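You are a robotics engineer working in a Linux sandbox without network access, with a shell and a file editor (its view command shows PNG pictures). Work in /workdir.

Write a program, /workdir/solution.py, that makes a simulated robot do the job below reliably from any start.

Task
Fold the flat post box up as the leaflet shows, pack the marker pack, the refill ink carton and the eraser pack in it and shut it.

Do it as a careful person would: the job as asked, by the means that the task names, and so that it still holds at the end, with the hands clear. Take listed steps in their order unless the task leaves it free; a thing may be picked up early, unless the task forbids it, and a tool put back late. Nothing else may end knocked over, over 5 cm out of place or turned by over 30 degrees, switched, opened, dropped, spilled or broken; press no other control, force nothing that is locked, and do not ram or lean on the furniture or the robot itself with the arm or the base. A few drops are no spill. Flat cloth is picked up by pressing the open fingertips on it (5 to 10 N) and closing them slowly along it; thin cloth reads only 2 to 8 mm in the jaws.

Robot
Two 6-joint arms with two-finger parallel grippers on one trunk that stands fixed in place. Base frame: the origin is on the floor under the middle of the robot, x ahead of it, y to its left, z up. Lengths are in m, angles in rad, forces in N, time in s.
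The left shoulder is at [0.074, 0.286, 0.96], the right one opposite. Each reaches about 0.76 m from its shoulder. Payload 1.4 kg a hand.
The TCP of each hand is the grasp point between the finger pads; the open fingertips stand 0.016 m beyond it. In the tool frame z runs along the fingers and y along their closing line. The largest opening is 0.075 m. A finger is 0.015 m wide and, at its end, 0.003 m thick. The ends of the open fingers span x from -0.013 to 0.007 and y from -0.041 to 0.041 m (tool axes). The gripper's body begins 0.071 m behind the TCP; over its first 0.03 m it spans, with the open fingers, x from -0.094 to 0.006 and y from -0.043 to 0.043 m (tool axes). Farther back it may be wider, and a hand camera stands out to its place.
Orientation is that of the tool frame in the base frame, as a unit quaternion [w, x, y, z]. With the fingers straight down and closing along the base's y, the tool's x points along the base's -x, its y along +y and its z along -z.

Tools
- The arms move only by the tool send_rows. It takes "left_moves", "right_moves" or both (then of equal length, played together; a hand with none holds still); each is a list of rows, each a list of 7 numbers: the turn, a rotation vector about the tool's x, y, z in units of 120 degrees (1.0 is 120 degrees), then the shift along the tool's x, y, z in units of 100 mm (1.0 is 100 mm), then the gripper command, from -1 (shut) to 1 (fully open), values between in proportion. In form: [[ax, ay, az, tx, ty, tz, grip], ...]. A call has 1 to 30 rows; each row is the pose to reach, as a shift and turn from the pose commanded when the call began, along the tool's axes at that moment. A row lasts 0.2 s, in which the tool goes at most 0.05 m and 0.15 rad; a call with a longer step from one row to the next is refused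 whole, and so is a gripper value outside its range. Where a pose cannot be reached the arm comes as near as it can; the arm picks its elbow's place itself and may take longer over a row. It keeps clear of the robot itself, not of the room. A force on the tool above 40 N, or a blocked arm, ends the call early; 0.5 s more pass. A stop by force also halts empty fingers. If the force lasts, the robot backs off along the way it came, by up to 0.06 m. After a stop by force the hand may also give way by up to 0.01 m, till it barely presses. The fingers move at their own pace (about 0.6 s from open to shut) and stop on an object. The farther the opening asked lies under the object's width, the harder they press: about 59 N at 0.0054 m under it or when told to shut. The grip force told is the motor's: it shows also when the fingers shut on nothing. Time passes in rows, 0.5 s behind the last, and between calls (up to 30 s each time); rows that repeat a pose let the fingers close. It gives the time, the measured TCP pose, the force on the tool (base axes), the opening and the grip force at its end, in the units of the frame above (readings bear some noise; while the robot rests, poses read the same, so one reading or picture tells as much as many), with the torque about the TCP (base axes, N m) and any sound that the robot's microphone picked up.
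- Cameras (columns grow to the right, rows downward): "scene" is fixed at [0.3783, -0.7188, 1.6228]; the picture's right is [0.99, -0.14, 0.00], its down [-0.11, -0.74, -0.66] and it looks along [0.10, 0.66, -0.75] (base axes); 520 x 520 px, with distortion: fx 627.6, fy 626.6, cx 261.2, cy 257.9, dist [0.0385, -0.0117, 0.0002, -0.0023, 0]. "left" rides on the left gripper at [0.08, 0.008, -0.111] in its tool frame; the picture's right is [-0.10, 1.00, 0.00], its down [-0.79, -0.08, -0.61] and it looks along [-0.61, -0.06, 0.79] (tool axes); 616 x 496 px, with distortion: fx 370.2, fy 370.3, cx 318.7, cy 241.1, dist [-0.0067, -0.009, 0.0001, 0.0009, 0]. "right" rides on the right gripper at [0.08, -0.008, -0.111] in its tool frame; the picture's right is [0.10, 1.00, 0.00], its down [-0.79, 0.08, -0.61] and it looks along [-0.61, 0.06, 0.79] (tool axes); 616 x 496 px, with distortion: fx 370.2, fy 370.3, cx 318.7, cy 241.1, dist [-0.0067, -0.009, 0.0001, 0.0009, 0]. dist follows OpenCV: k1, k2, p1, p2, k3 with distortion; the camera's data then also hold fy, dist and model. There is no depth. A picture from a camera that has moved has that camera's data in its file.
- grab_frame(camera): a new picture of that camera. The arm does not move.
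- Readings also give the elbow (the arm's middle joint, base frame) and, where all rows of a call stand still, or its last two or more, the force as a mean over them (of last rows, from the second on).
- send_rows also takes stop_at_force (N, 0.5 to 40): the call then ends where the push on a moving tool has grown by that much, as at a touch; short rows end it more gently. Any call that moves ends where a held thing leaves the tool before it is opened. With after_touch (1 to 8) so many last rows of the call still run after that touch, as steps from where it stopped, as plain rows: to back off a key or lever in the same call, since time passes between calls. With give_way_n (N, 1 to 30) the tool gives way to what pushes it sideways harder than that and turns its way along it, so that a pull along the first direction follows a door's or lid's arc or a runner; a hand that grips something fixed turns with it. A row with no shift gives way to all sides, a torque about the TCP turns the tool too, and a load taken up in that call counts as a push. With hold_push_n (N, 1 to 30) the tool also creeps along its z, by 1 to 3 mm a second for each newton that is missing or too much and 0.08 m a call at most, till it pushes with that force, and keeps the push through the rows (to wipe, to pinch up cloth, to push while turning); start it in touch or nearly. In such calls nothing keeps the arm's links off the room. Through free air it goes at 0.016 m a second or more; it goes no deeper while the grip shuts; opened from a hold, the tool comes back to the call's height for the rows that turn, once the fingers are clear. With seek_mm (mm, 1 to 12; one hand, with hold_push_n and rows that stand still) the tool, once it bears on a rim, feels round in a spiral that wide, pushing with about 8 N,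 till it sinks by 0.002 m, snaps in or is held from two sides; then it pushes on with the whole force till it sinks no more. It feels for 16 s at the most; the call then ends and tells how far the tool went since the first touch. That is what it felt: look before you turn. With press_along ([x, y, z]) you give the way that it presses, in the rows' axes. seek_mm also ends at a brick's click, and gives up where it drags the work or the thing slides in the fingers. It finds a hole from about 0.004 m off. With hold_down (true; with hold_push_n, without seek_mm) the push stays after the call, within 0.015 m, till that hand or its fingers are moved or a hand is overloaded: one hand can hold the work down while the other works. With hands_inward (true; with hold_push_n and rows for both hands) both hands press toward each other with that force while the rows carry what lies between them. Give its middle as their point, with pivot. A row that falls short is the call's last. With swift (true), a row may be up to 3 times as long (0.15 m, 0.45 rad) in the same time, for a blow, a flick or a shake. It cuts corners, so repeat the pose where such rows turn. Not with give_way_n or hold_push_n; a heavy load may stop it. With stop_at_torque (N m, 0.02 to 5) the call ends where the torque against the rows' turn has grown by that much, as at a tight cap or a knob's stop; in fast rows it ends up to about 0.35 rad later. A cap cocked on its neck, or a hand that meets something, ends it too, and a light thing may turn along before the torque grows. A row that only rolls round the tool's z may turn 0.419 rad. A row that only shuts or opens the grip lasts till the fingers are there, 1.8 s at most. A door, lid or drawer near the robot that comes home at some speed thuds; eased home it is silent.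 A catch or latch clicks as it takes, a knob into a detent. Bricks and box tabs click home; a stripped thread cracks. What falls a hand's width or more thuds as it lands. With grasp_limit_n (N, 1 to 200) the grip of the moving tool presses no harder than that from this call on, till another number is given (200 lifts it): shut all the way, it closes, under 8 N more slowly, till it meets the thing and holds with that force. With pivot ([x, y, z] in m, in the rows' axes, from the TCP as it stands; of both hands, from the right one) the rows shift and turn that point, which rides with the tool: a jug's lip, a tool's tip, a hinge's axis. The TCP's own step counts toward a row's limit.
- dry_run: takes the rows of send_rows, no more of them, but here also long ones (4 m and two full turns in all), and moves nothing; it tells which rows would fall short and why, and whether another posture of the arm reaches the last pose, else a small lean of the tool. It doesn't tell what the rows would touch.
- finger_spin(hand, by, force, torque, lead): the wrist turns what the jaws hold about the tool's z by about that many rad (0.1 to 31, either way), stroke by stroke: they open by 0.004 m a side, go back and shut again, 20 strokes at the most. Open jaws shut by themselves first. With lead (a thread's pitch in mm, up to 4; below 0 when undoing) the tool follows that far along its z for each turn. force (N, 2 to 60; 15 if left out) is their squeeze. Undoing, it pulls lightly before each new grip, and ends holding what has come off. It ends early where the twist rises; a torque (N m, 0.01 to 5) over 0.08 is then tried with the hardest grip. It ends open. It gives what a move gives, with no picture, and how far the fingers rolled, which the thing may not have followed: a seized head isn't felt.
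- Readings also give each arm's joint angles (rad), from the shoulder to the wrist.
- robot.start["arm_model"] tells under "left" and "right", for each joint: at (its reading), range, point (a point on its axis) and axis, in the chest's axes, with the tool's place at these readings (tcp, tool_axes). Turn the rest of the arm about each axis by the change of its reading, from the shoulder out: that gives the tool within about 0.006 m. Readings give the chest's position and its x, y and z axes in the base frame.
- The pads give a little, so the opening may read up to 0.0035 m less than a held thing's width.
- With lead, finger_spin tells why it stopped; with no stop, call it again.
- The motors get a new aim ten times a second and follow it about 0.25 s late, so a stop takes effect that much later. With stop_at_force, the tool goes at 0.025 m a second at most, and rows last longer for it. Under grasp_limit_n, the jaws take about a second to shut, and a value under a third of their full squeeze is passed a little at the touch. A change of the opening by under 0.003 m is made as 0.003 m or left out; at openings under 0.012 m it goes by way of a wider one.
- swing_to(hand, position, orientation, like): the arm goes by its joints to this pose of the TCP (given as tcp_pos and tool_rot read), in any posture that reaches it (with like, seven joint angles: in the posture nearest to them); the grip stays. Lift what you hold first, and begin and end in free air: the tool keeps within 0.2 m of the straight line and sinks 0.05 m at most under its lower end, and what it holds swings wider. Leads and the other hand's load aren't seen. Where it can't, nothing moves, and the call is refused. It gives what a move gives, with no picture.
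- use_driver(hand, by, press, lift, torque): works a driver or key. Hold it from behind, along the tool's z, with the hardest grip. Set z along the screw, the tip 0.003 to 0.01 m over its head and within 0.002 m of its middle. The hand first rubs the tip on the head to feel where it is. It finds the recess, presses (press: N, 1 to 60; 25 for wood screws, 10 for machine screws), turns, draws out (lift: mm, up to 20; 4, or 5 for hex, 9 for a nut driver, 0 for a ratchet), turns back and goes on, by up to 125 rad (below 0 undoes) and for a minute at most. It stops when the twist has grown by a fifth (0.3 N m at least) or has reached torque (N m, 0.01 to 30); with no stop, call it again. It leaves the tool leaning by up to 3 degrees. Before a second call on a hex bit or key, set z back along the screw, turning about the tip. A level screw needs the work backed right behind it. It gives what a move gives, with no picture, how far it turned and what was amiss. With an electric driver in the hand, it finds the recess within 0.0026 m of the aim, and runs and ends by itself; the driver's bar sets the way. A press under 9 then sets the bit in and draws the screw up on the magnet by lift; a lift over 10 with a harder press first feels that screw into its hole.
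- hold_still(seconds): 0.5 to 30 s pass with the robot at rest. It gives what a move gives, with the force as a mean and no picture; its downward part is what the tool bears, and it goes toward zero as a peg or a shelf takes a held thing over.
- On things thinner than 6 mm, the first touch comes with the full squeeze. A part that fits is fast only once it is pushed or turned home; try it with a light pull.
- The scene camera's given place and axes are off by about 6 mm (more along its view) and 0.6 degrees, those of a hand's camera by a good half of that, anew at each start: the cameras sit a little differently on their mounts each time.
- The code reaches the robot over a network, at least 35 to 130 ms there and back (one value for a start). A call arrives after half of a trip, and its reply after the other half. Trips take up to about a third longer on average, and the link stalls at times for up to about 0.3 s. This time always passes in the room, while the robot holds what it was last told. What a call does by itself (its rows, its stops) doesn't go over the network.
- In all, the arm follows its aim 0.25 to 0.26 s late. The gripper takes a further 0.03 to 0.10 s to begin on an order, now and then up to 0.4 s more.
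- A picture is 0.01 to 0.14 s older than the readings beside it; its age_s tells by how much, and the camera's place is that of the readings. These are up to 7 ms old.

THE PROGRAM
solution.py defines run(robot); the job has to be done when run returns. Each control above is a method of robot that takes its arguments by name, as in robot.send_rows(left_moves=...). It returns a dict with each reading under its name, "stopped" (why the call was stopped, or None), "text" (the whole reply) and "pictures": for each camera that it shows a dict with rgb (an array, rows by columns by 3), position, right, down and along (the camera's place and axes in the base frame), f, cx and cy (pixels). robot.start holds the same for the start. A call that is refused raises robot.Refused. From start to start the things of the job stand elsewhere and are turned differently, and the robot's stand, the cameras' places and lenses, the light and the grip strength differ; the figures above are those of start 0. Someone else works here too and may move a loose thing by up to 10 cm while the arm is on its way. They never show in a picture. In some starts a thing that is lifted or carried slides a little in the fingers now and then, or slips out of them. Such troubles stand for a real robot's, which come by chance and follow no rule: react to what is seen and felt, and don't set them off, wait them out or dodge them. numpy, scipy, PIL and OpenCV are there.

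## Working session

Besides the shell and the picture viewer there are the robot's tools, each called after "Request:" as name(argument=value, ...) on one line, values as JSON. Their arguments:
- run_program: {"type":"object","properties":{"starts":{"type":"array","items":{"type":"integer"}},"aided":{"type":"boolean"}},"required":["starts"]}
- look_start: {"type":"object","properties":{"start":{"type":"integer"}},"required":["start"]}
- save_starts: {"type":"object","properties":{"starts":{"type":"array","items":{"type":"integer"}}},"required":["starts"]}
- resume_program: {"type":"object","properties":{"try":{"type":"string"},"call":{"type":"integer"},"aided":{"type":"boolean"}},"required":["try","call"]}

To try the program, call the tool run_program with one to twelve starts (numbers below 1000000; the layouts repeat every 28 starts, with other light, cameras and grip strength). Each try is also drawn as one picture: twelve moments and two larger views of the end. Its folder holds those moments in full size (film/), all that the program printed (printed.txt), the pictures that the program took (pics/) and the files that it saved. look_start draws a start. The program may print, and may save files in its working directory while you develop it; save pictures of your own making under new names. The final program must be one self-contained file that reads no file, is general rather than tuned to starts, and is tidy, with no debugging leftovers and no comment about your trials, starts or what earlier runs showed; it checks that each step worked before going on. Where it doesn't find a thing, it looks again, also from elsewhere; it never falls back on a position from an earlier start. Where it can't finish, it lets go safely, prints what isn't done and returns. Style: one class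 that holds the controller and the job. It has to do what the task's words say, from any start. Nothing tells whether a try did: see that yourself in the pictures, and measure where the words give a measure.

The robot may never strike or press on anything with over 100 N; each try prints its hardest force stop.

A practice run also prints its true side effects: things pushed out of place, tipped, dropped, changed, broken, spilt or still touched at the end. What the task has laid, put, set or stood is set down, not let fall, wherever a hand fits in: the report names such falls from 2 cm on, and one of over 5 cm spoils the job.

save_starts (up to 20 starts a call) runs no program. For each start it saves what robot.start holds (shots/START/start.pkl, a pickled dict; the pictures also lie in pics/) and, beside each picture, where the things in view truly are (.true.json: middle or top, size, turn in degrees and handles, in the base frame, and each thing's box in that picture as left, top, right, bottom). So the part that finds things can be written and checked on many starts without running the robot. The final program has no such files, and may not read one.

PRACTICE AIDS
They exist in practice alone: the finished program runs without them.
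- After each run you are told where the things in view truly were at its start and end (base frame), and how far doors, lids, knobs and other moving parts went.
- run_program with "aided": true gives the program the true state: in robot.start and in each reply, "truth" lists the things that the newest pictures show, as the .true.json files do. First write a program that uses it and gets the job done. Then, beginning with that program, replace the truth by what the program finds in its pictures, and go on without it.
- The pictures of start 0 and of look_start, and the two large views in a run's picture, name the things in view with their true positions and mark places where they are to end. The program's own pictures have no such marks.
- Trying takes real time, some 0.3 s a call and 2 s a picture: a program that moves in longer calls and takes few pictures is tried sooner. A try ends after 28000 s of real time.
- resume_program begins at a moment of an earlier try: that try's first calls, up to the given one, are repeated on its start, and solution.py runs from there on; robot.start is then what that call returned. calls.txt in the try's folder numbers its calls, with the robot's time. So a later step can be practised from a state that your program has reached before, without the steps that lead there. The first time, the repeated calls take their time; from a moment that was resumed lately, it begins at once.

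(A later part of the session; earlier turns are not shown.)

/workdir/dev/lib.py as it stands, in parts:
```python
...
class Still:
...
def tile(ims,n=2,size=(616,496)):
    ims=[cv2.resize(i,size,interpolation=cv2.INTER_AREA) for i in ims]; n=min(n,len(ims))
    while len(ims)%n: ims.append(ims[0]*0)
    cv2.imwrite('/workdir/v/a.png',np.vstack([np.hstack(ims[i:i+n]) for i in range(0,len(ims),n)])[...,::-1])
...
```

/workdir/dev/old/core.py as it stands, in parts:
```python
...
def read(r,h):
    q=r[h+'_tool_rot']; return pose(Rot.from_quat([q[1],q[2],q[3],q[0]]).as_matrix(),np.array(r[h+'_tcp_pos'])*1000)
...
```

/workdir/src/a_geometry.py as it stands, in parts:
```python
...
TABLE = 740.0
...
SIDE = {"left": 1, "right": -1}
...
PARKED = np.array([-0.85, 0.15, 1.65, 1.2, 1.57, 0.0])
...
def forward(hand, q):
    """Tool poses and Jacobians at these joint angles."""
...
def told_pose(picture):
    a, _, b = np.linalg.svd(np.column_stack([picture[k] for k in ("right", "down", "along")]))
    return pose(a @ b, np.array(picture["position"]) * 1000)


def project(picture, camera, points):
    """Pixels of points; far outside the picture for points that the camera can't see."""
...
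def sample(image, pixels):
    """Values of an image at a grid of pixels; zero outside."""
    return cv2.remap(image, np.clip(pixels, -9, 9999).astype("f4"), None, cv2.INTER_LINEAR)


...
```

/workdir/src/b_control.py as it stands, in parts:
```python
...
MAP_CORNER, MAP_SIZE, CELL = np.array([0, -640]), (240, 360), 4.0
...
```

```bash
cd /workdir; for f in dev/dbg.py dev/mock.py dev/mk.sh dev/lg.sh dev/show.py dev/ed.py dev/lib.py dev/feas.py; do echo "== $f"; cat $f; done
```

```text
== dev/dbg.py

import pickle, copy, glob, time
np.set_printoptions(precision=1, suppress=True, linewidth=200)
TN={'inner wall':'inner','wall top':'top','front wall':'front','back wall':'back','left lid wing':'left wing','right lid wing':'right wing','lid flap':'flap'}
SH=lambda n:''.join(w[0] for w in n.split()) if ' ' in n else n
def true_state(truth):
    T={TN.get(t['name'][14:],t['name'][14:]):t for t in truth if t['name'].startswith('flat post box')}; ang={k:t['now'] for k,t in T.items() if k in HINGES}
    if '' not in T: return None,ang
    b=T['']; PP=panel_poses([ang.get(h,0) for h in HINGES]); A=[[0,0,1.4]]; Q=[np.array(b['centre'])*1000]
    for k in ang:
        if 'ear' not in k and 'wing' not in k and all(h in ang for h in HINGES if carries(h,k)): A.append(apply(PP[NAMES.index(k)],PANELS[k][1])); Q.append(np.array(T[k]['pivot'])*1000)
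    A,Q=np.array(A),np.array(Q); a,q=A-A.mean(0),Q-Q.mean(0); y=np.radians(b['yaw']+90)
    yaw=np.degrees(np.arctan2((a[:,0]*q[:,1]-a[:,1]*q[:,0]).sum()+3000*np.sin(y),(a[:,:2]*q[:,:2]).sum()+3000*np.cos(y))); p=Q.mean(0)-rot(UP,yaw)@A.mean(0); ang['tilt']=b['tilt']
    return np.array([p[0],p[1],yaw]),ang
class Tap:
    """counts calls, keeps the truth"""
    def __init__(s,robot,b): s.r=robot; s.b=b; s.start=robot.start; s.Refused=getattr(robot,'Refused',KeyError)
    def __getattr__(s,k):
        def f(**a):
            r=getattr(s.r,k)(**a); s.b.n+=1; s.b.took(r)
            ex=[l[:110] for l in r.get('text','').split('\n') if l and (not l.startswith(('left','right','chest','time:')) or 'reach' in l) and 'stops so far' not in l]
            if r.get('stopped') and not ex: ex=[str(r['stopped'])[:100]]
            if k_ok(k) and ex: s.b.log('  ##',s.b.n,ex)
            return r
        k_ok=lambda k:k!='grab_frame'
        return f
class Dev(BoxPacker):
    wordy=False; clicks=0; told={}; cheat=False; quiet=False
    def __init__(s,robot):
        s.n=0; s.tp=None; s.ta={}; s.truth=None; s.f=open('log.txt','w'); s.rec=open('rec.pkl','wb'); s.sf=open('state.pkl','wb'); st=robot.start
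        if st['time']>0.5:
            s.robot=Tap(robot,s); s.reading=st
            for f in sorted(glob.glob('/workdir/runs/*/state.pkl'))[::-1]:
                S=[x for x in loadall(f) if 'q' in x and abs(x['time']-st['time'])<8 and max(np.abs(s.read_joints(h)-x['q'][h]).max() for h in SIDE)<.006]
                if S: x=min(S[::-1],key=lambda x:round(abs(x['time']-st['time']),1)); s.__dict__.update(x['vars']); s.n=len([l for l in open(f[:-9]+'calls.txt') if float(l.split()[1])<=st['time']+.01]) if 'pictures' in st else s.n; s.log('resumed',f[14:-10],s.n); s.upgrade(); break
            else: raise Exception('NO STATE')
        else: BoxPacker.__init__(s,Tap(robot,s))
        s.took(st)
    def upgrade(s):
        if 'extra' not in s.__dict__: s.extra={h:np.zeros(6) for h in SIDE}
        if s.hold is None: s.helper=None
        elif isinstance(s.hold[0],str): s.helper,s.hold=s.hold[0],Hold((*s.hold[1],CARD),s.hold[2],20,0)
    def vars(s): return {k:v for k,v in s.__dict__.items() if k not in('robot','reading','f','rec','sf','truth')}
    def mark(s): pickle.dump(dict(time=s.reading['time'],q={h:s.read_joints(h) for h in SIDE},vars=s.vars()),s.sf); s.sf.flush()
    def log(s,*a): print(*a,file=s.f,flush=True)
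    def took(s,r):
        if r.get('truth'):
            s.truth=r['truth']; p,a=true_state(r['truth']); s.ta.update(a); s.fresh=a
            if p is not None: s.tp=p
    def play(s,tracks):
        r=BoxPacker.play(s,tracks); s.mark(); return r
    def grab(s,camera):
        p=BoxPacker.grab(s,camera); q=dict(p); q['rgb']=cv2.imencode('.png',p['rgb'])[1]
        pickle.dump(dict(n=s.n,pic=q,truth=s.truth,vars=s.vars(),reading={k:v for k,v in s.reading.items() if k not in('pictures','arm_model','truth')}),s.rec); s.rec.flush(); return p
    def fit(s,p):
        sd0=np.sqrt(np.diag(s.doubt))[FOLDS]; s.match=0; ok=BoxPacker.fit(s,p); sd=np.sqrt(np.diag(s.doubt))[FOLDS]; fr=getattr(s,'fresh',{})
        e=s.state[PLACE]-s.tp if s.tp is not None else s.state[PLACE].copy(); e[2]=wrap(e[2])
        txt=' '.join('%s=%.0f%s%s'%(SH(h),s.angle(h),'?' if d>4 else '','(%.0f)'%fr[h] if h in fr else '') for h,d0,d in zip(HINGES,sd0,sd) if d0>4 or abs(s.angle(h)-fr.get(h,s.angle(h)))>5)
        if not s.quiet or not ok or txt or np.abs(e).max()>3: s.log(s.n,'look',p['camera'][0],'%.2f'%s.match,'' if ok else 'FAILED',e,txt)
        if s.cheat:
            for h in HINGES:
                if h in fr and abs(s.angle(h)-fr[h])>4: s.expect(h,fr[h],1)
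            if np.abs(e).max()>4: s.expect_place(1,s.tp)
        s.mark(); return ok
    def tell(s,tag='',*hands,cam='scene'):
        if not isinstance(tag,str) and not s.wordy: return
        if cam: s.grab(cam)
        o=[]
        for h in hands: o+=[h[0],apply(inv(on_table(*s.tp))@s.box@s.tool(h),[0,0,TIP]),'F',(np.array(s.reading[h+'_force'])@s.box[:3,:3]).round().astype(int),'w%.0f/%.0fN'%(s.opening(h),s.reading[h+'_grip_force'])]
        s.log(s.n,tag,*o,s.tp.round(),' '.join('%s=%.0f'%(SH(k),v) for k,v in s.ta.items() if abs(v-s.told.get(k,0))>1.5)); s.told=dict(s.ta)
def loadall(f):
    out=[]; f=open(f,'rb')
    while 1:
        try: out.append(pickle.load(f))
        except Exception: return out
def begin(robot,edge=290,leaflet=760):
    b=Dev(robot); b.cheat=True; b.quiet=True
    if b.n==0:
        G=np.dstack(np.meshgrid(*[np.arange(n) for n in MAP_SIZE],indexing='ij'))*CELL+MAP_CORNER
        m=[t for t in b.truth if t['name'] in('marker pack','eraser pack')]; c=np.mean([t['centre'] for t in m],0)[:2]*1000
        d=np.linalg.norm(np.maximum(np.abs((G-c)@rot(UP,m[0]['yaw'])[:2,:2])-[105,135],0),axis=-1); tall=np.maximum(leaflet-G[...,0],0)
        b.ground=np.dstack([G[...,0]-edge,np.minimum(d,tall),tall])
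        b.expect_place(8,b.tp); [b.look(c) for c in ('scene','left')]
    return b
def stage(b,names,ways,do):
    names=list(names)
    while names:
        W=[ways(n) for n in names]; name,hand,st=b.prepare(sum(W,[]),W); b.log(b.n,'==',name); do(name,hand,st); names.remove(name)
def steps(b,h,tag,path,cam='scene',each=False):
    for p in ([[w] for w in path] if each else [path]): b.move({h:p}); b.tell(tag,h,cam=cam)
import builtins, traceback
Hold.__module__='builtins'; builtins.Hold=Hold
== dev/mock.py
"""mock.py start | mock.py run call : kinematic stand-in; catches crashes, long rows and reach problems offline"""
import sys,os,json,pickle,glob
exec(compile(open('/workdir/solution.py').read(),'solution.py','exec'))
class Mock:
    class Refused(Exception): pass
    def __init__(s,n):
        s.start=pickle.load(open(f'/workdir/shots/{n%28}/start.pkl','rb')); s.start['truth']=json.load(open(f'/workdir/shots/{n%28}/pics/000_scene.true.json'))['things']
        s.T={h:forward(h,np.delete(s.start[h+'_joint angles'],2))[0] for h in SIDE}; s.g={h:.075 for h in SIDE}; s.n=0; s.rows=0
    def state(s):
        r={k:v for k,v in s.start.items() if k not in('arm_model','truth','pictures')}; s.n+=1; r['stopped']=None; r['text']=''; r['heard']='click'*(getattr(s,'lim',200)==20)
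        for h in SIDE: r[h+'_gripper_width']=s.g[h]; r[h+'_joint angles']=list(np.insert(solve(h,s.T[h])[0],2,0))
        return r
    def send_rows(s,**k):
        s.lim=k.get('grasp_limit_n',getattr(s,'lim',200))
        for h in SIDE:
            T0=s.T[h]; bad=None
            for row in k.get(h+'_moves',[]):
                T=T0@pose(rot(row[:3],120),np.array(row[3:6])*100); D=inv(s.T[h])@T
                if np.linalg.norm(D[:3,3])>50 or np.linalg.norm(turn_of(D))>8.59: raise s.Refused('long row')
                if solve(h,T)[1]<0.01: bad=solve(h,T)[0].round(2).tolist()
                s.T[h]=T; s.g[h]=max((row[6]+1)*.0375,.008)
            if bad: print('call',s.n+1,h,'at limit',bad)
        s.rows+=max(len(k.get(h+'_moves',[])) for h in SIDE)
        g=gap(*[arm_balls(h,s.T[h],s.g[h]*1000)[1] for h in SIDE])
        if g<15: print('call',s.n+1,'arms gap',round(g))
        return s.state()
    def hold_still(s,seconds): return s.state()
def mock_look(b,camera):
    b.doubt[:17]=0; b.doubt[:,:17]=0
    for h in HINGES:
        if b.angle(h)==25: b.expect(h,35,0)
    return True
Dev.look=mock_look; Dev.grab=lambda *a:None; Dev.tell=lambda *a,**k:None; Dev.mark=lambda s:pickle.dumps({k:v for k,v in s.vars().items() if k!='ground'}); Dev.calibrate=lambda *a:None
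if __name__=='__main__':
    os.makedirs('/tmp/mock',exist_ok=True); os.chdir('/tmp/mock')
    if len(sys.argv)>2:
        f=glob.glob('/workdir/runs/%s*/state.pkl'%sys.argv[1])[0]; m=Mock(int(f.split('start')[1].split('/')[0])); S=[x for x in loadall(f) if x['vars']['n']<=int(sys.argv[2])][-1]
        m.T={h:forward(h,S['q'][h])[0] for h in SIDE}; m.start=dict(m.state(),time=S['time']); m.n=S['vars']['n']
    else: m=Mock(int(sys.argv[1]))
    run(m); print(open('log.txt').read()[-1500:],'mock ok',m.n,'calls',m.rows/5,'s')
== dev/mk.sh
cd /workdir; cat src/*.py dev/dbg.py dev/$1 dev/tail.py > solution.py
== dev/lg.sh
cd /workdir; date +%T; cat $(ls -d runs/* | tail -1)/log.txt | sed -E 's/np.float64//g; s/ +/ /g; s/\[ /[/g'
== dev/show.py
"""show.py run n [n ...] : tiles recorded pictures (n+ : with overlay before the fit) into v/a.png"""
exec(open('/workdir/dev/lib.py').read())
def recs(run):
    run=sorted(glob.glob('/workdir/runs/%s*'%(run if run!='-' else '')))[-1]; return {r['n']:r for r in loadall(run+'/rec.pkl')}
def revive(r):
    b=BoxPacker.__new__(BoxPacker); b.__dict__.update(copy.deepcopy(r['vars'])); b.reading=r['reading']; return b,dict(r['pic'],rgb=cv2.imdecode(r['pic']['rgb'],1))
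if __name__=='__main__' and sys.argv[0].endswith('show.py'):
    P=recs(sys.argv[1]); ims=[]
    if len(sys.argv)<3: print(*['%d%s'%(n,r['pic']['camera'][0]) for n,r in P.items()])
    for a in sys.argv[2:]:
        b,p=revive(P[int(a.rstrip('+f'))])
        if a[-1]=='f': b.fit(p)
        ims.append(overlay(b,p) if a[-1] in '+f' else p['rgb'])
    if ims: tile(ims,2 if len(ims)<5 else 3,(616,496) if len(ims)<3 else (462,372))
== dev/ed.py
def sub(f,*pairs):
    f='/workdir/'+f; s=open(f).read()
    for a,b in zip(pairs[::2],pairs[1::2]):
        assert a in s,(f,a); s=s.replace(a,b)
    open(f,'w').write(s)
def put(f,text):
    """replaces (or appends) the functions/methods defined in text"""
    import re
    f='/workdir/'+f; s=open(f).read(); text=text.strip('\n')+'\n'; ind=re.match(' *',text).group()
    for part in re.split(r'(?m)^(?=%sdef )'%ind,text)[1:]:
        name=re.match(r' *def (\w+)',part).group(1); part=part.rstrip('\n')+'\n'; gap='\n' if ind else '\n\n'
        m=re.search(r'(?m)^%sdef %s\(.*\n(?:\n*%s .*\n)*'%(ind,name,ind),s)
        s=s[:m.start()]+part+s[m.end():] if m else s.rstrip('\n')+'\n'+gap+part+gap
    open(f,'w').write(s)
def drop(f,*names):
    import re
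    f='/workdir/'+f; s=open(f).read()
    for name in names:
        m=re.search(r'(?m)^( *)def %s\(.*\n(?:\n*\1 .*\n)*\n*'%name,s); s=s[:m.start()]+s[m.end():]
    open(f,'w').write(s)
== dev/lib.py
"""offline helpers: loads src/*.py and dbg.py"""
import glob,pickle,sys,os,json,time
for _f in sorted(glob.glob('/workdir/src/*.py')): pass
exec(''.join(open(f).read() for f in sorted(glob.glob('/workdir/src/*.py'))))
exec(open('/workdir/dev/dbg.py').read())
class Still:
    def __init__(s,n): s.start=pickle.load(open(f'/workdir/shots/{n%28}/start.pkl','rb'))
def overlay(b,p,scale=1):
    im=p['rgb'].copy(); C=b.camera_pose(p); m=b.unhidden(p,C); im[m==0]//=2; im=cv2.resize(im,None,fx=scale,fy=scale,interpolation=cv2.INTER_CUBIC)
    for x in project(p,C,visible_cuts(b.box@panel_poses(b.state[FOLDS]),C[:3,3])[0]):
        x=((x+.5)*scale-1).round().astype(int)
        if 0<=x[0]<im.shape[1]-1 and 0<=x[1]<im.shape[0]-1: im[x[1]:x[1]+2,x[0]:x[0]+2]=(255,0,255)
    return im
def tile(ims,n=2,size=(616,496)):
    ims=[cv2.resize(i,size,interpolation=cv2.INTER_AREA) for i in ims]; n=min(n,len(ims))
    while len(ims)%n: ims.append(ims[0]*0)
    cv2.imwrite('/workdir/v/a.png',np.vstack([np.hstack(ims[i:i+n]) for i in range(0,len(ims),n)])[...,::-1])
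if os.path.exists('/workdir/v/a.png'): os.remove('/workdir/v/a.png')
def state(run,n=9999):
    x=[x for x in loadall(sorted(glob.glob('/workdir/runs/%s*/state.pkl'%run))[-1]) if x['vars']['n']<=n][-1]
    b=BoxPacker.__new__(BoxPacker); b.__dict__.update(x['vars']); b.log=print; return b
== dev/feas.py
"""feas.py step [edge leaflet]: at which places a step can be done (rows x, columns heading; count over y)"""
exec(open('/workdir/dev/lib.py').read())
def bench(edge=200,leaflet=680):
    b=BoxPacker.__new__(BoxPacker); b.state=np.zeros(47); b.doubt=np.eye(47); b.hold=b.helper=None
    G=np.dstack(np.meshgrid(*[np.arange(n) for n in MAP_SIZE],indexing='ij'))*CELL+MAP_CORNER; tall=np.maximum(leaflet-G[...,0],0)
    b.ground=np.dstack([G[...,0]-edge,tall,tall]); return b
def setup(b,step):
    A={}; b.state[FOLDS]=0
    order=[('side',{'left side':85,'right side':85},lambda:b.flat_ways('left side')),('ear',{n:85 for n in NAMES if 'ear' in n},lambda:b.ear_ways('left front ear')),
     ('front',dict(front=44,top=25,inner=4),lambda:b.flat_ways('front')),('roll',dict(front=90,top=84,inner=95),lambda:b.roll_ways('inner')),
     ('back',dict(back=6,lid=8,flap=57),lambda:b.flat_ways('back')),('wing',{'left wing':88,'right wing':88},lambda:b.wing_ways('left wing')),('shut',{},lambda:b.shut_ways())]
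    for k,a,f in order:
        if k==step: return f()
        b.expect_folds(1,**a)
if __name__=='__main__' and sys.argv[0].endswith('feas.py'):
    b=bench(*map(float,sys.argv[2:]))
    for step in sys.argv[1].split(','):
        W=setup(b,step); print(step,'     -180        -90         0           90')
        for x in range(300,541,70):
            print(x,'    ',' '.join(str(sum(b.best_way(W,(x,y,h),16)[0] is not None for y in (0,100,200) if b.footing(on_table(x,y,h)[None])[0]>15) or '.') for h in range(-180,180,15)))
```

```bash
cd /workdir && cp -r src bak/src6 && sh dev/lg.sh | cut -c1-220 | tail -70; cat dev/y*.py dev/tail.py dev/x.py | head -90
```

```text
267 roll l [-55.9 17.5 27.3] F [-1 1 6] w28/2N [430. 125. -17.] inner=46
269 roll l [-59.7 17.7 26.7] F [3 3 10] w19/28N [430. 125. -17.] inner=64 top=94
271 roll l [-59.6 17.8 27.5] F [3 4 1] w16/58N [430. 125. -17.] inner=84 top=81
275 look l 0.83 [-4. 1.8 0.1] front=53(52) top=45?(52) inner=51?(43)
way inner left [0.4 -0.6 -0.6] [8. 0. 2.8] [0.1 0.6 -0.8]
278 == inner
280 roll l [-52.1 16.7 51.9] F [0 1 0] w36/1N [435. 128. -18.] inner=43 top=51 lfe=95 rfe=96 ls=84 rs=85
282 roll l [-59.2 14.7 28.2] F [-5 -1 3] w36/0N [435. 128. -18.] inner=69 top=78 front=88 lfe=89 rfe=89 ls=88 rs=88
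284 roll l [-62.5 14.7 18. ] F [-4 -1 5] w28/1N [435. 128. -18.] inner=76 top=87
286 roll l [-59.5 14.7 18. ] F [6 3 7] w18/15N [435. 128. -18.] inner=88 top=78
288 roll l [-63. 15.8 18.5] F [6 2 -2] w8/52N [435. 128. -18.] inner=108 top=72
293 look r 0.82 [-1.8 -0.1 -0.2] top=78(72) inner=102(108)
296 press r [-61.6 -63.9 52.7] F [-1 -5 17] w0/42N l [-63.3 15.4 19.1] F [5 2 -3] w9/20N [434. 129. -18.] 
300 look l 0.59 [-3.7 -0.8 -0.3] front=50?(90) top=45?(78) inner=55?(100)
way inner left [0.4 -0.6 -0.6] [8. 0. 2.8] [0.1 0.6 -0.8]
309 look l 0.00 FAILED [-2.2 -3. -0.5] 
310 == inner
312 roll l [-52.4 14.8 53.7] F [-2 2 1] w36/1N [440. 132. -19.] inner=100 top=79
314 roll l [-74.5 13.1 21.5] F [-7 -2 2] w36/0N [441. 133. -19.] 
316 roll l [-71.4 13.4 14.1] F [0 0 3] w28/0N [441. 133. -19.] 
 ## 317 ['heard: click, click']
318 roll l [-68.1 12.8 9.3] F [2 1 2] w17/1N [440. 133. -19.] 
320 roll l [-62.9 14.8 9.7] F [5 0 -6] w8/59N [440. 133. -19.] 
328 press r [-62. -64.7 52.1] F [0 -5 16] w0/42N l [-63.1 13.7 11.4] F [4 2 -5] w9/21N [437. 136. -19.] 
332 look l 0.81 [-3.4 0.2 -0.2] 
carry to [432.4 86.7 89.4] left 0 
335 look l 0.80 [-3.1 -1.6 -0.2] 
way back left [-0.2 -0.1 -1. ] [20. 0. 2.8] [0.4 -0.3 -0.9]
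348 == back
363 9/6:0 11/6:0 13/7:0 14/11:7 13/8:21 14/9:35 14/9:49 14/9:63 14/8:78 15/8:94 16/6:111 16/5:131 16/2:149 l [136.4 -0.8 153.6] F [5 0 8] w44/1N [437. 91. 89.] lid=70 flap=5
365 look l 0.83 [-1.7 -2. 0.1] back=-1(0) lid=31(30) flap=1
way back left [-0.6 -0.1 -0.8] [20. 0. 2.8] [0.4 -0.3 -0.9]
368 == back
371 grip l [220.6 -5.5 78.7] F [3 -5 0] w2/59N [437. 92. 89.] lid=30 flap=23
373 raise l [124.5 -6. 173.2] F [0 -1 -11] w2/59N [438. 94. 89.] back=50 lbe=86 rbe=86 lid=26 flap=-0
375 turn l [211.6 -5.4 24. ] F [2 4 5] w2/59N [439. 96. 89.] back=0 lid=-0 flap=112
377 release l [241.7 5.6 109.7] F [0 -5 -3] w36/0N [439. 96. 89.] back=6 lid=10 flap=57
378 look l 0.69 [-3.1 0.8 -0.1] back=3(6) lid=13(10) flap=57(57) rbe=81(86)
carry to [560.8 71.6 148.8] left 0 
382 look l 0.65 [0.9 -3.9 -0.6] 
386 look l 0.79 [-1.7 -3.2 0.3] 
way left wing left [-0.2 -0.7 -0.7] [-58 55 28] [-0. -0.6 -0.8]
389 look r 0.75 [-2.1 -3.4 0.4] 
 ## 392 ['left hand out of reach, approached as far as the arm can: row 18 (row 18: the arm would meet the other arm; sh']
 ## 394 ['left hand out of reach, approached as far as the arm can: row 1 (row 1: the arm would meet the other arm; shor']
394 == left wing
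397 grip l [173.9 105.4 43.7] F [4 0 -1] w2/59N [566. 74. 149.] inner=102 lw=40
399 pull l [174.4 81.8 38.6] F [10 4 12] w2/59N [566. 74. 148.] back=-0 lid=16 lw=114
404 stand l [176.4 65.3 17.3] F [-2 -1 24] w74/0N [568. 75. 148.] lid=0 lw=82
406 press l [175.7 50.1 6.4] F [-3 0 18] w27/0N [568. 75. 148.] lw=169
408 release l [178.6 67.3 82.9] F [-1 1 -2] w71/0N [568. 75. 148.] back=4 lid=9 lw=89
409 look l 0.76 [-2. -1.6 0.3] back=2(4) lid=11(9) lw=87(89)
way right wing left [-0.7 0.5 -0.6] [-58 55 28] [-0. -0.6 -0.8]
412 == right wing
415 grip l [169.9 -111.7 36.4] F [-1 -3 -3] w7/8N [567. 75. 149.] rw=27
417 pull l [177. -72.8 25.9] F [1 0 9] w2/55N [568. 76. 148.] lid=0 rw=112
422 stand l [180.9 -58. 14.2] F [10 4 31] w72/0N [567. 76. 149.] back=-0 rw=83
424 press l [171.5 -53.8 6.4] F [4 1 17] w28/0N [567. 76. 149.] rw=152
426 release l [171.6 -60.6 88.5] F [-1 -1 -3] w71/0N [568. 76. 149.] lid=8 rw=80
427 look l 0.76 [-3.7 0.8 -0.3] back=1 lid=13(8) rw=82(80)
carry to [514.3 52.2 112.9] left 2 
431 look l 0.79 [-0.1 -4.6 0.5] 
way lid left [-0.6 -0. -0.8] [-55.5 0. 53. ] [0.5 -0.5 -0.7]
453 half l [28.1 6.1 89.4] F [10 0 14] w0/42N r [-55. -2.1 52.8] F [-4 7 18] w7/0N [518. 53. 112.] back=88 lbe=90 lid=44 rw=71
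470 free l [29.9 6.3 85.2] F [6 1 19] w0/42N r [-87.4 25.3 105.4] F [0 -7 -2] w8/0N [518. 53. 112.] back=91 lbe=92 rbe=93 lid=42
487 look r 0.48 [-2.4 -2.1 -1.3] lid=46(42) flap=54(57) lbe=85(90) rw=81(72)
499 low l [57.5 4. 57.1] F [4 1 13] w0/43N r [-71.9 38.4 70.6] F [-1 -1 2] w0/45N [533. 23. 112.] lbe=90 rbe=91 flap=58
503 tuck l [78.7 16. 17.8] F [1 -1 2] w0/42N r [-15.9 39.4 69.7] F [0 2 3] w0/45N [537. 18. 109.] back=62 lbe=88 rbe=87 lid=47 flap=84
507 look r 0.00 FAILED [-22. 34.4 0. ] back=88?(54) lid=88?(25) flap=88?(57)
508 end l [105.8 17.6 92.1] F [-1 0 -3] w0/43N [544. 4. 112.] back=54 lid=25 flap=57
def run(robot):
    b=begin(robot)
    i,h,S=b.prepare(b.shut_ways()); o=OTHER[h]; hold=b.hold; b.log(b.n,'SHUT')
    b.work(h,S['enter']+S['raise'],8)
    for p in S['bend']: b.work(h,[p],8); b.insist(h,2,30)
    b.reading=b.robot.hold_still(seconds=5); b.tell('half',h,o)
    here=b.tool(h); b.extra[h]*=0
    def lower(by,force,ahead=0.):
        return aim(here[:3,:3],apply(about((61.6,0,49.4),-V,by)@here,TIP*UP),0,-force*UP-ahead*U)
    b.work(h,[lower(0,6,2.5)]*2); b.tell('keep',h,o)
    b.let_go(); b.tell('free',h,o)
    K=tucking(hold.point[1],rot(V,27)@hold.R)
    b.move({o:K['enter']},8); b.move({h:[lower(16,7,1.5)]},4); b.insist(h,2,15); b.tell('enter',h,o); b.expect('back',88,4); b.expect('lid',62,8); b.expect('flap',spread=5); b.look(o)
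    b.move({o:K['push'],h:[lower(16,7,1.5),lower(16,6,4)]},6); b.insist(o,3,25); b.tell('push',h,o)
    b.move({h:[lower(34,11,4)]},4); b.tell('lower',h,o)
    b.move({o:K['release'],h:[lower(34,11,0)]},12); b.tell('off',h,o)
    b.move({h:[lower(48,17)]},6); b.reading=b.robot.hold_still(seconds=8); b.tell('press',h)
    b.move({h:[shifted((b.tool(h),[0]),z*UP) for z in(2,8,110)]}); b.reading=b.robot.hold_still(seconds=10); b.tell('end',h)
def run(robot):
    b=begin(robot); rng=np.random.default_rng(1); out=[]
    for h,y in(('left',230),('right',-130)): b.travel(h,aim(stance(),np.array([400,y,860.]),0),np.eye(4))
    while len(out)<150:
        c=np.array([rng.uniform(350,480),rng.uniform(0,120),800]); d=rot(UP,rng.uniform(-50,50))@V; P={}; op={h:rng.choice([0,0,44]) for h in SIDE}; dz=rng.uniform(-40,40)
        for h,s in SIDE.items():
            R=stance(rng.uniform(0,360),rng.uniform(-10,35),rng.uniform(-35,35)); P[h]=np.array([aim(R,c+s*d*f+s*dz*UP,0)[0] for f in np.linspace(150,5,30)])
        A=[arm_balls(h,P[h],op[h]) for h in SIDE]; g=gap(A[0][1],A[1][1])
        if min(a[0].min() for a in A)<.15 or g[0]<60: continue
        rows={h+'_moves':[np.r_[turn_of(T)/120,T[:3,3]/100,op[h]/37.5-1].tolist() for T in inv(b.sent[h])@P[h]] for h in SIDE}
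        try: t=robot.dry_run(**rows)['text']
        except robot.Refused as e: t='REF '+str(e)
        out.append((P,op,g,t))
    pickle.dump(out,open('gaps.pkl','wb'))
def run(robot):
    b=begin(robot); h='right'
    R0=rot(V,25)@b.tool(h)[:3,:3]; hd=90 if R0[1,0]<0 else -90; R=stance(hd,30)
    def W(front,top,op,force=(0,0,0),u=-152,side=-U,lean=5,inner=0,dz=0):
        return with_finger(rot(V,-lean)@R,side,on_panel('inner',(u,-10,0),front=front,top=top,inner=inner)+dz*UP,op,np.array(force))
    def go(tag,path,step=8): b.work(h,path,step); b.tell(tag,h,cam=h)
    b.move({h:[W(0,0,60,u=-170,dz=30)]}); b.settle(h); b.move({h:[W(0,0,60,u=-170,dz=10)]})
    land=[W(0,0,60,u=-170,dz=5),W(0,0,60,(0,0,-4),-170)]
    go('land',land,4)
    go('push',[W(0,0,60,(12,0,-5),-163)],4)
    go('lift',[W(0,0,60,(12,0,0),-163),W(7,6,60,(12,0,1),-163,inner=6),W(5,3,60,(5,0,1),-163,inner=3),W(3,2,60,(2,0,0),-163,inner=2),W(3,2,60,u=-171,inner=2)],4)
    go('land',land,4)
    go('push',[W(0,0,60,(10,0,-5),-163)],4)
    go('raise',[W(0,0,60,(10,0,0),-163),W(8,6,60,(10,0,1),-163,inner=6),W(22,10,60,(9,0,2),-163,inner=9,dz=-4)],5)
    go('raise',[W(45,7,45,(5,0,1),-163,dz=-10,inner=6),W(70,5,26,(3,0,0),inner=4),W(90,5,26,(3,0,0),inner=4)])
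    for t in (20,45,70,90,110): go('over',[W(92,t,20,rot(V,t+12)@U*7,inner=12)])
    go('rel',[W(92,60,26),W(70,45,26),W(40,35,26),W(40,35,26,dz=40)],15); b.tell('end',h)
def run(robot):
    b=begin(robot); h='right'
    hd=90 if b.tool(h)[1,0]<0 else -90; R=stance(hd,30)
    def W(front,top,inner,op,f=0,u=-154,d=(0,0,0)):
        return with_finger(R,U,on_panel('inner',(u,-10,0),front=front,top=top,inner=inner)+d,op,rot(V,front+top+inner)@UP*f)
    def go(tag,path,step=8): b.work(h,path,step); b.tell(tag,h,cam=h)
    b.move({h:[W(40,31,22,60,d=(-20,0,30))]}); b.settle(h)
    go('in',[W(40,31,22,60,d=(-20,0,0)),W(40,31,22,60,d=(-4,0,0)),W(70,35,25,60,2,d=(-3,0,0))])
    go('a',[W(88,45,35,70,4)])
    go('b',[W(89,60,55,70,6)])
    go('c',[W(89,85,62,34,6)])
    go('d',[W(90,90,75,22,3)])
    e=np.array([-58,-10,14.])
    for op in (14,10,6,0): go('e',[aim(R,e,op,-4*UP,lead=7)]*2)
    go('f',[aim(R,e,0,-12*UP,lead=7)]*2)
    go('g',[aim(R,e,30,lead=7)]*2+[aim(R,e+60*UP,30,lead=7)]); b.tell('end',h)

_run=run
def run(robot):
    try: _run(robot)
    except Exception as e:
        with open('log.txt','a') as f: print('CRASH',repr(e)[:300],[(t.name,t.lineno) for t in traceback.extract_tb(e.__traceback__)][-5:],file=f)
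def run(robot):
    b=begin(robot); b.fold_box(); b.shut()
```

View /workdir/start0/pics/000_scene.png

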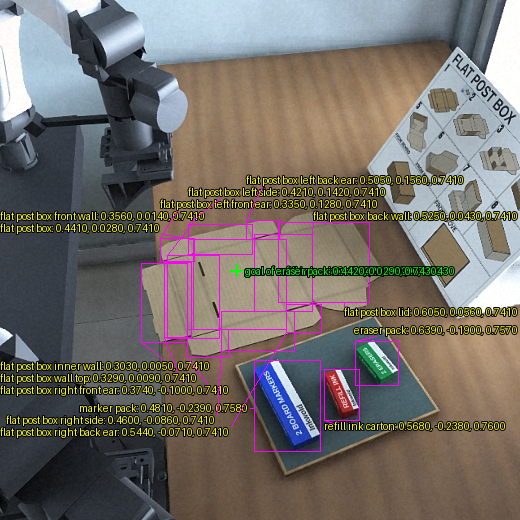

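```bash
cd /workdir && cat dev/ortho.py | head -50 && python -c "
import json
t=json.load(open('shots/3/pics/000_scene.true.json'))
for x in t['things']:
    if 'flat post box ' not in x['name']: print(x)
print([k for k in t])
"
```

```text
import json,pickle,numpy as np,cv2
S=3.0 # px/mm
U0,U1,V0=-180,280,155
us=np.arange(U0,U1,1/S); vs=np.arange(V0,-V0,-1/S)
UU,VV=np.meshgrid(us,vs)
def proj(p,P):
    d=P-p['position']; x=d@p['right']/(d@p['along']); y=d@p['down']/(d@p['along'])
    k1,k2,p1,p2,k3=p['dist']; r2=x*x+y*y; k=1+k1*r2+k2*r2*r2
    return (x*k+2*p1*x*y+p2*(r2+2*x*x))*p['f']+p['cx'],(y*k+p1*(r2+2*y*y)+2*p2*x*y)*p['fy']+p['cy']
def boxpose(s):
  T={}
  for c in ['scene','left','right']:
    for t in json.load(open(f'/workdir/shots/{s}/pics/000_{c}.true.json'))['things']: T[t['name']]=t
  b=T['flat post box']; c=np.array(b['centre'])
  P=[T[n][k] for n in ['flat post box '+x for x in ['inner wall','wall top','front wall','back wall','lid','lid flap']] if n in T for k in ['centre','pivot']]
  P=np.array(P+[c])[:,:2]
  u=np.linalg.svd(P-P.mean(0))[2][0]
  a=np.radians(b['yaw']+90)
  if u@[np.cos(a),np.sin(a)]<0: u=-u
  return c,np.arctan2(u[1],u[0]),T
if __name__=='__main__':
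  ims=[]
  for s in [4,0,1,11,13,14,18,19,20,21,25,27,8,16]:
    d=pickle.load(open(f'shots/{s}/start.pkl','rb')); p=d['pictures']['scene']; c,a,_=boxpose(s)
    P=np.stack([c[0]+(UU*np.cos(a)-VV*np.sin(a))/1000,c[1]+(UU*np.sin(a)+VV*np.cos(a))/1000,0*UU+0.743],-1)
    x,y=proj(p,P); im=cv2.remap(p['rgb'],x.astype('f4'),y.astype('f4'),cv2.INTER_CUBIC).astype('f4')
    im/=np.median(im[400:530,450:650].reshape(-1,3),0); ims.append(im)
  def ft(im):
    b=cv2.GaussianBlur(im,(0,0),2)+0.01; g=np.exp(-((b[...,1]/b[...,0]-1)/0.08)**2-((b[...,2]/b[...,0]-1)/0.2)**2); return cv2.GaussianBlur(g,(0,0),2)-cv2.GaussianBlur(g,(0,0),15)
  ref=ft(ims[0]); out=[];Ws=[]
  for it in range(2):
    out=[];Ws=[]
    for im in ims:
      f=ft(im); r=cv2.matchTemplate(cv2.copyMakeBorder(f,90,90,90,90,0),ref,cv2.TM_CCORR); y,x=np.unravel_index(r.argmax(),r.shape)
      W=np.array([[1,0,x-90],[0,1,y-90]],'f4')
      cc,W=cv2.findTransformECC(ref,f,W,cv2.MOTION_AFFINE,(3,40,1e-5),None,1); Ws.append(np.vstack([W,[0,0,1]]))
    M=np.linalg.inv(np.mean(Ws,0))
    out=[cv2.warpAffine(im,(W@M)[:2],im.shape[1::-1],flags=cv2.INTER_LINEAR|cv2.WARP_INVERSE_MAP,borderMode=cv2.BORDER_REPLICATE) for im,W in zip(ims,Ws)]
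    m=np.median(out,0); ref=ft(m)
  np.save('dev/ortho.npy',m)
  o=np.clip(m*[190,175,140],0,255).astype('u1')
  for u in range(-180,280,20):
    x=int((u-U0)*S); cv2.line(o,(x,0),(x,8),(255,255,255)); cv2.putText(o,str(u),(x-10,20),0,0.35,(255,255,255))
  for v in range(-140,150,20):
    y=int((V0-v)*S); cv2.line(o,(0,y),(8,y),(255,255,255)); cv2.putText(o,str(v),(10,y+3),0,0.35,(255,255,255))
  cv2.imwrite('v/a.png',o[...,::-1])
{'name': 'flat post box', 'centre': [0.338, 0.033, 0.741], 'size': [0.183, 0.123, 0.003], 'yaw': -58.0, 'tilt': 0, 'foot_top_z': [0.74, 0.743], 'box': [255, 287, 349, 383]}
{'name': 'marker pack', 'centre': [0.539, -0.243, 0.758], 'size': [0.142, 0.042, 0.018], 'yaw': -72.0, 'tilt': 0, 'foot_top_z': [0.749, 0.767], 'box': [234, 184, 253, 232]}
{'name': 'refill ink carton', 'centre': [0.452, -0.248, 0.76], 'size': [0.072, 0.026, 0.022], 'yaw': -79.0, 'tilt': 0, 'foot_top_z': [0.749, 0.771], 'box': [273, 198, 287, 228]}
{'name': 'eraser pack', 'centre': [0.384, -0.299, 0.757], 'size': [0.066, 0.034, 0.017], 'yaw': -67.0, 'tilt': 0, 'foot_top_z': [0.749, 0.766]}
['time_s', 'things']
```

```bash
cd /workdir && cat > /tmp/o.py <<'E'
exec(open('/workdir/dev/lib.py').read())
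ims=[]
G=np.dstack(np.meshgrid(*[np.arange(n) for n in MAP_SIZE],indexing='ij'))*CELL+MAP_CORNER
P=np.dstack([G,np.full(MAP_SIZE,TABLE)])
for n in range(28):
    p=Still(n).start['pictures']['scene']
    im=sample(p['rgb'],project(p,told_pose(p),P))[::-1,::-1].copy()
    cv2.putText(im,str(n),(5,20),0,.7,(255,255,0),2); ims.append(im)
tile(ims,4,(360,240))
E
python /tmp/o.py
```

```text
(no output)
```

View /workdir/v/a.png

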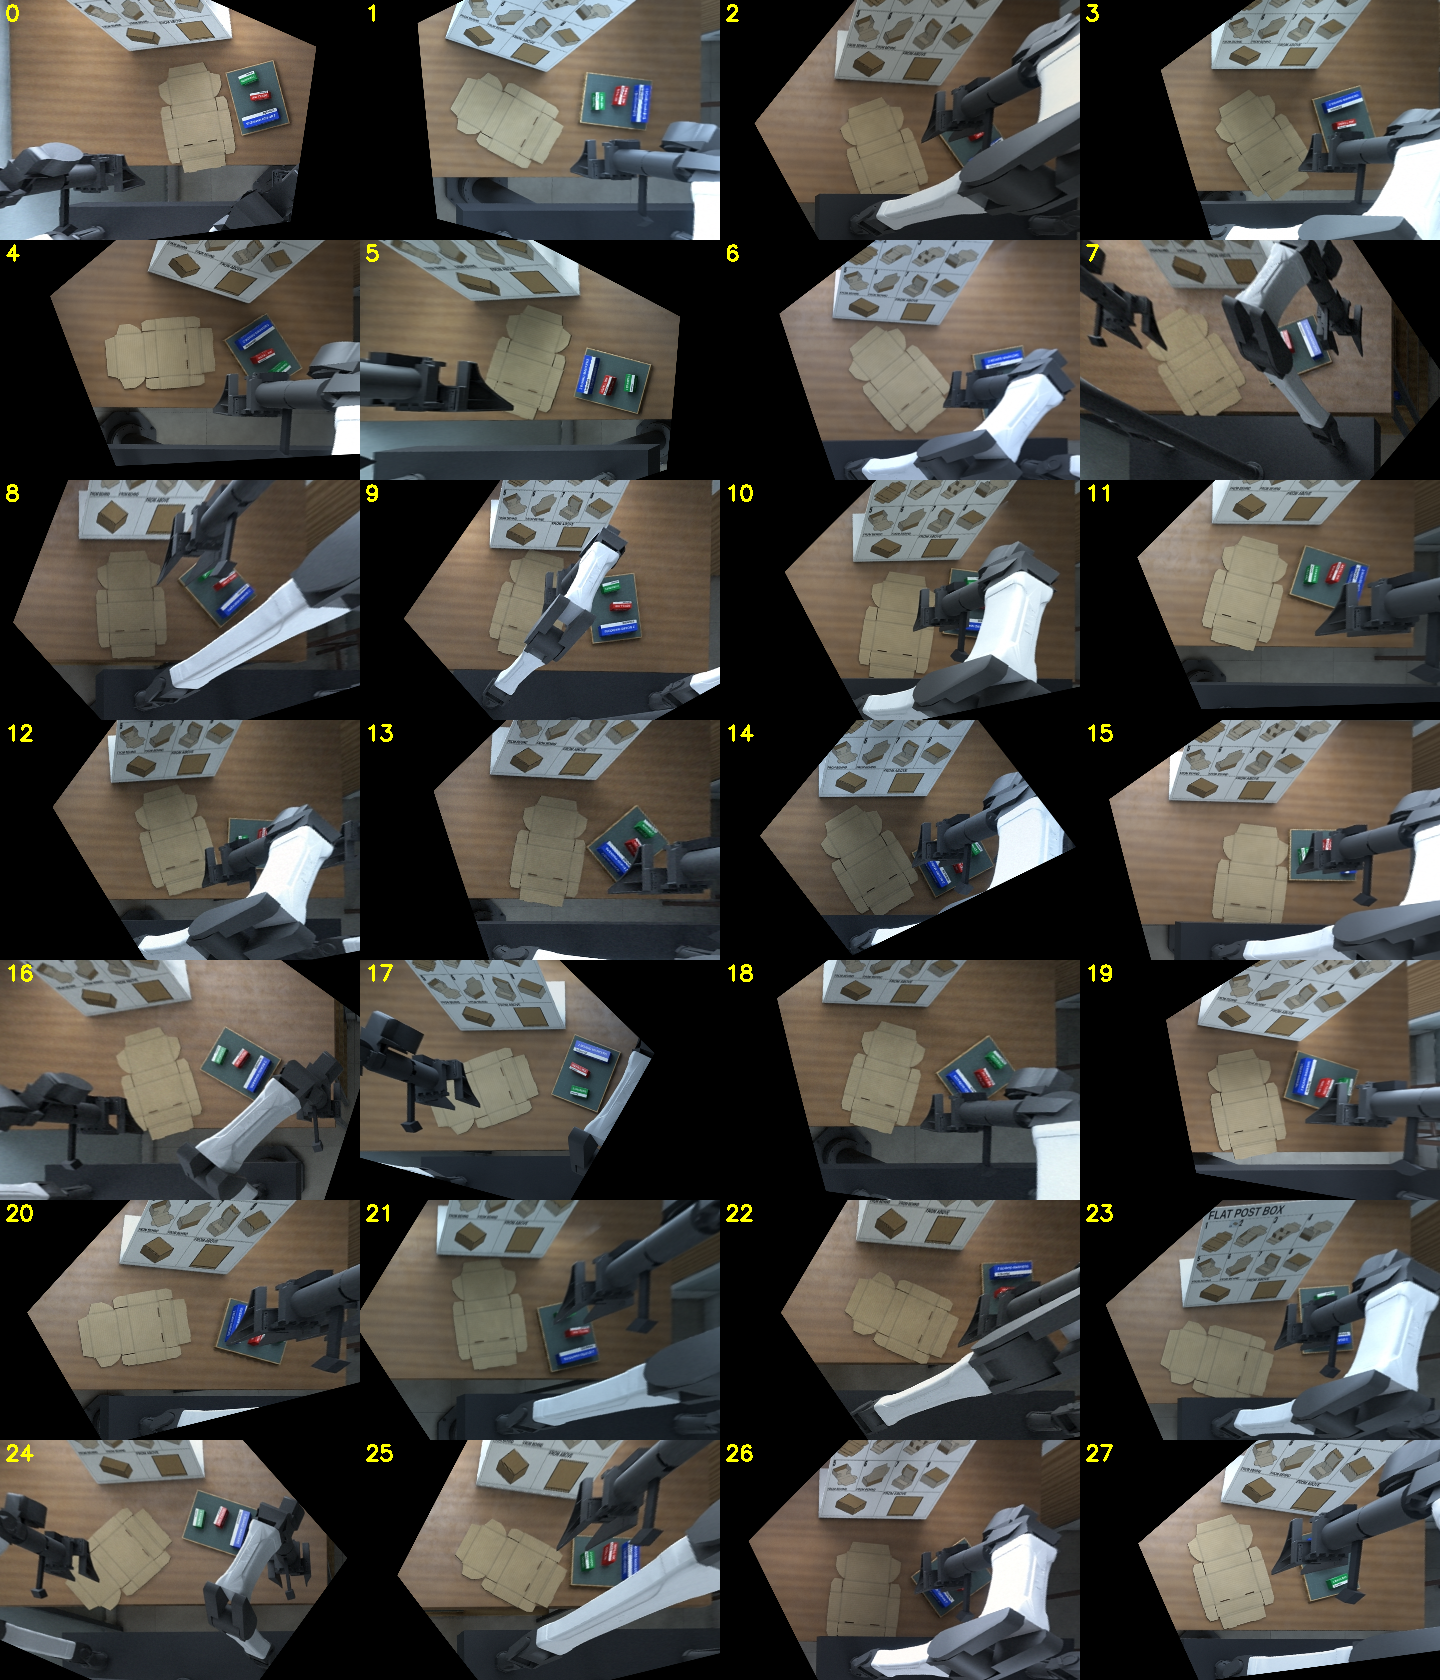

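```bash
cd /workdir && cat > /tmp/o.py <<'E'
exec(open('/workdir/dev/lib.py').read())
Q=[];C=[]
for n in range(28):
    st=Still(n).start; Q.append([np.delete(st[h+'_joint angles'],2) for h in SIDE]); C.append(st['pictures']['scene']['position'])
    T={}
    for c in ('scene','left','right'):
        for t in json.load(open(f'/workdir/shots/{n}/pics/000_{c}.true.json'))['things']: T[t['name']]=t
    o=[]
    for k in ('marker pack','refill ink carton','eraser pack'):
        if k in T:
            d=np.array(T[k]['centre'][:2])*1000-(60,-300); r=np.hypot(*d)
            if r>480 or r<260: o.append('%s %.0f/%.0f'%(k[0],r,(T[k]['yaw']-np.degrees(np.arctan2(d[1],d[0]))+90)%180-90))
        else: o.append(k[0]+'?')
    if o: print(n,*o,end=' | ')
Q=np.array(Q); np.set_printoptions(precision=2); print(); print(Q.min(0),Q.max(0)); print(np.round(Q[:,:,0].T,1)); print(np.min(C,0),np.max(C,0)); print(forward('right',PARKED)[0][:3,3])
E
python /tmp/o.py
```

```text
0 r 512/-88 e 589/-80 | 1 r 512/-22 e 514/-19 | 3 m 482/-79 | 4 m 533/-67 | 6 e 242/-65 | 7 m 481/4 r 505/-12 e 493/-10 | 8 r 529/-77 e 598/-70 | 10 e 485/77 | 11 r 530/-36 e 552/-33 | 16 r 516/-48 e 554/-44 | 17 m 544/53 r 494/38 | 18 e 493/40 | 19 m 483/-40 | 21 e 523/76 | 22 m 584/-81 r 497/-90 | 23 e 522/84 | 24 m 531/-31 r 597/-44 e 628/-39 | 27 m 506/89 | 
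[[ 0.06  0.09  1.33  1.23  1.56  0.06]
 [-0.89  0.03  1.41  1.22  1.56 -0.89]] [[0.86 0.47 1.74 1.46 1.58 0.85]
 [0.58 0.43 1.82 1.5  1.59 0.58]]
[[ 0.8  0.6  0.5  0.8  0.5  0.6  0.8  0.2  0.1  0.5  0.6  0.6  0.8  0.8  0.5  0.6  0.8  0.5  0.5  0.6  0.4  0.2  0.9  0.5  0.2  0.4  0.5  0.3]
 [-0.8 -0.6  0.2  0.1  0.3  0.5 -0.4 -0.4 -0.4 -0.7 -0.7 -0.6  0.2 -0.8  0.6  0.4 -0.7 -0.5 -0.6  0.3  0.6 -0.3 -0.9 -0.5 -0.4 -0.6 -0.5 -0.6]]
[-0.45 -0.9   1.35] [0.45 0.75 1.99]
[ 259.43 -526.82  979.7 ]
```

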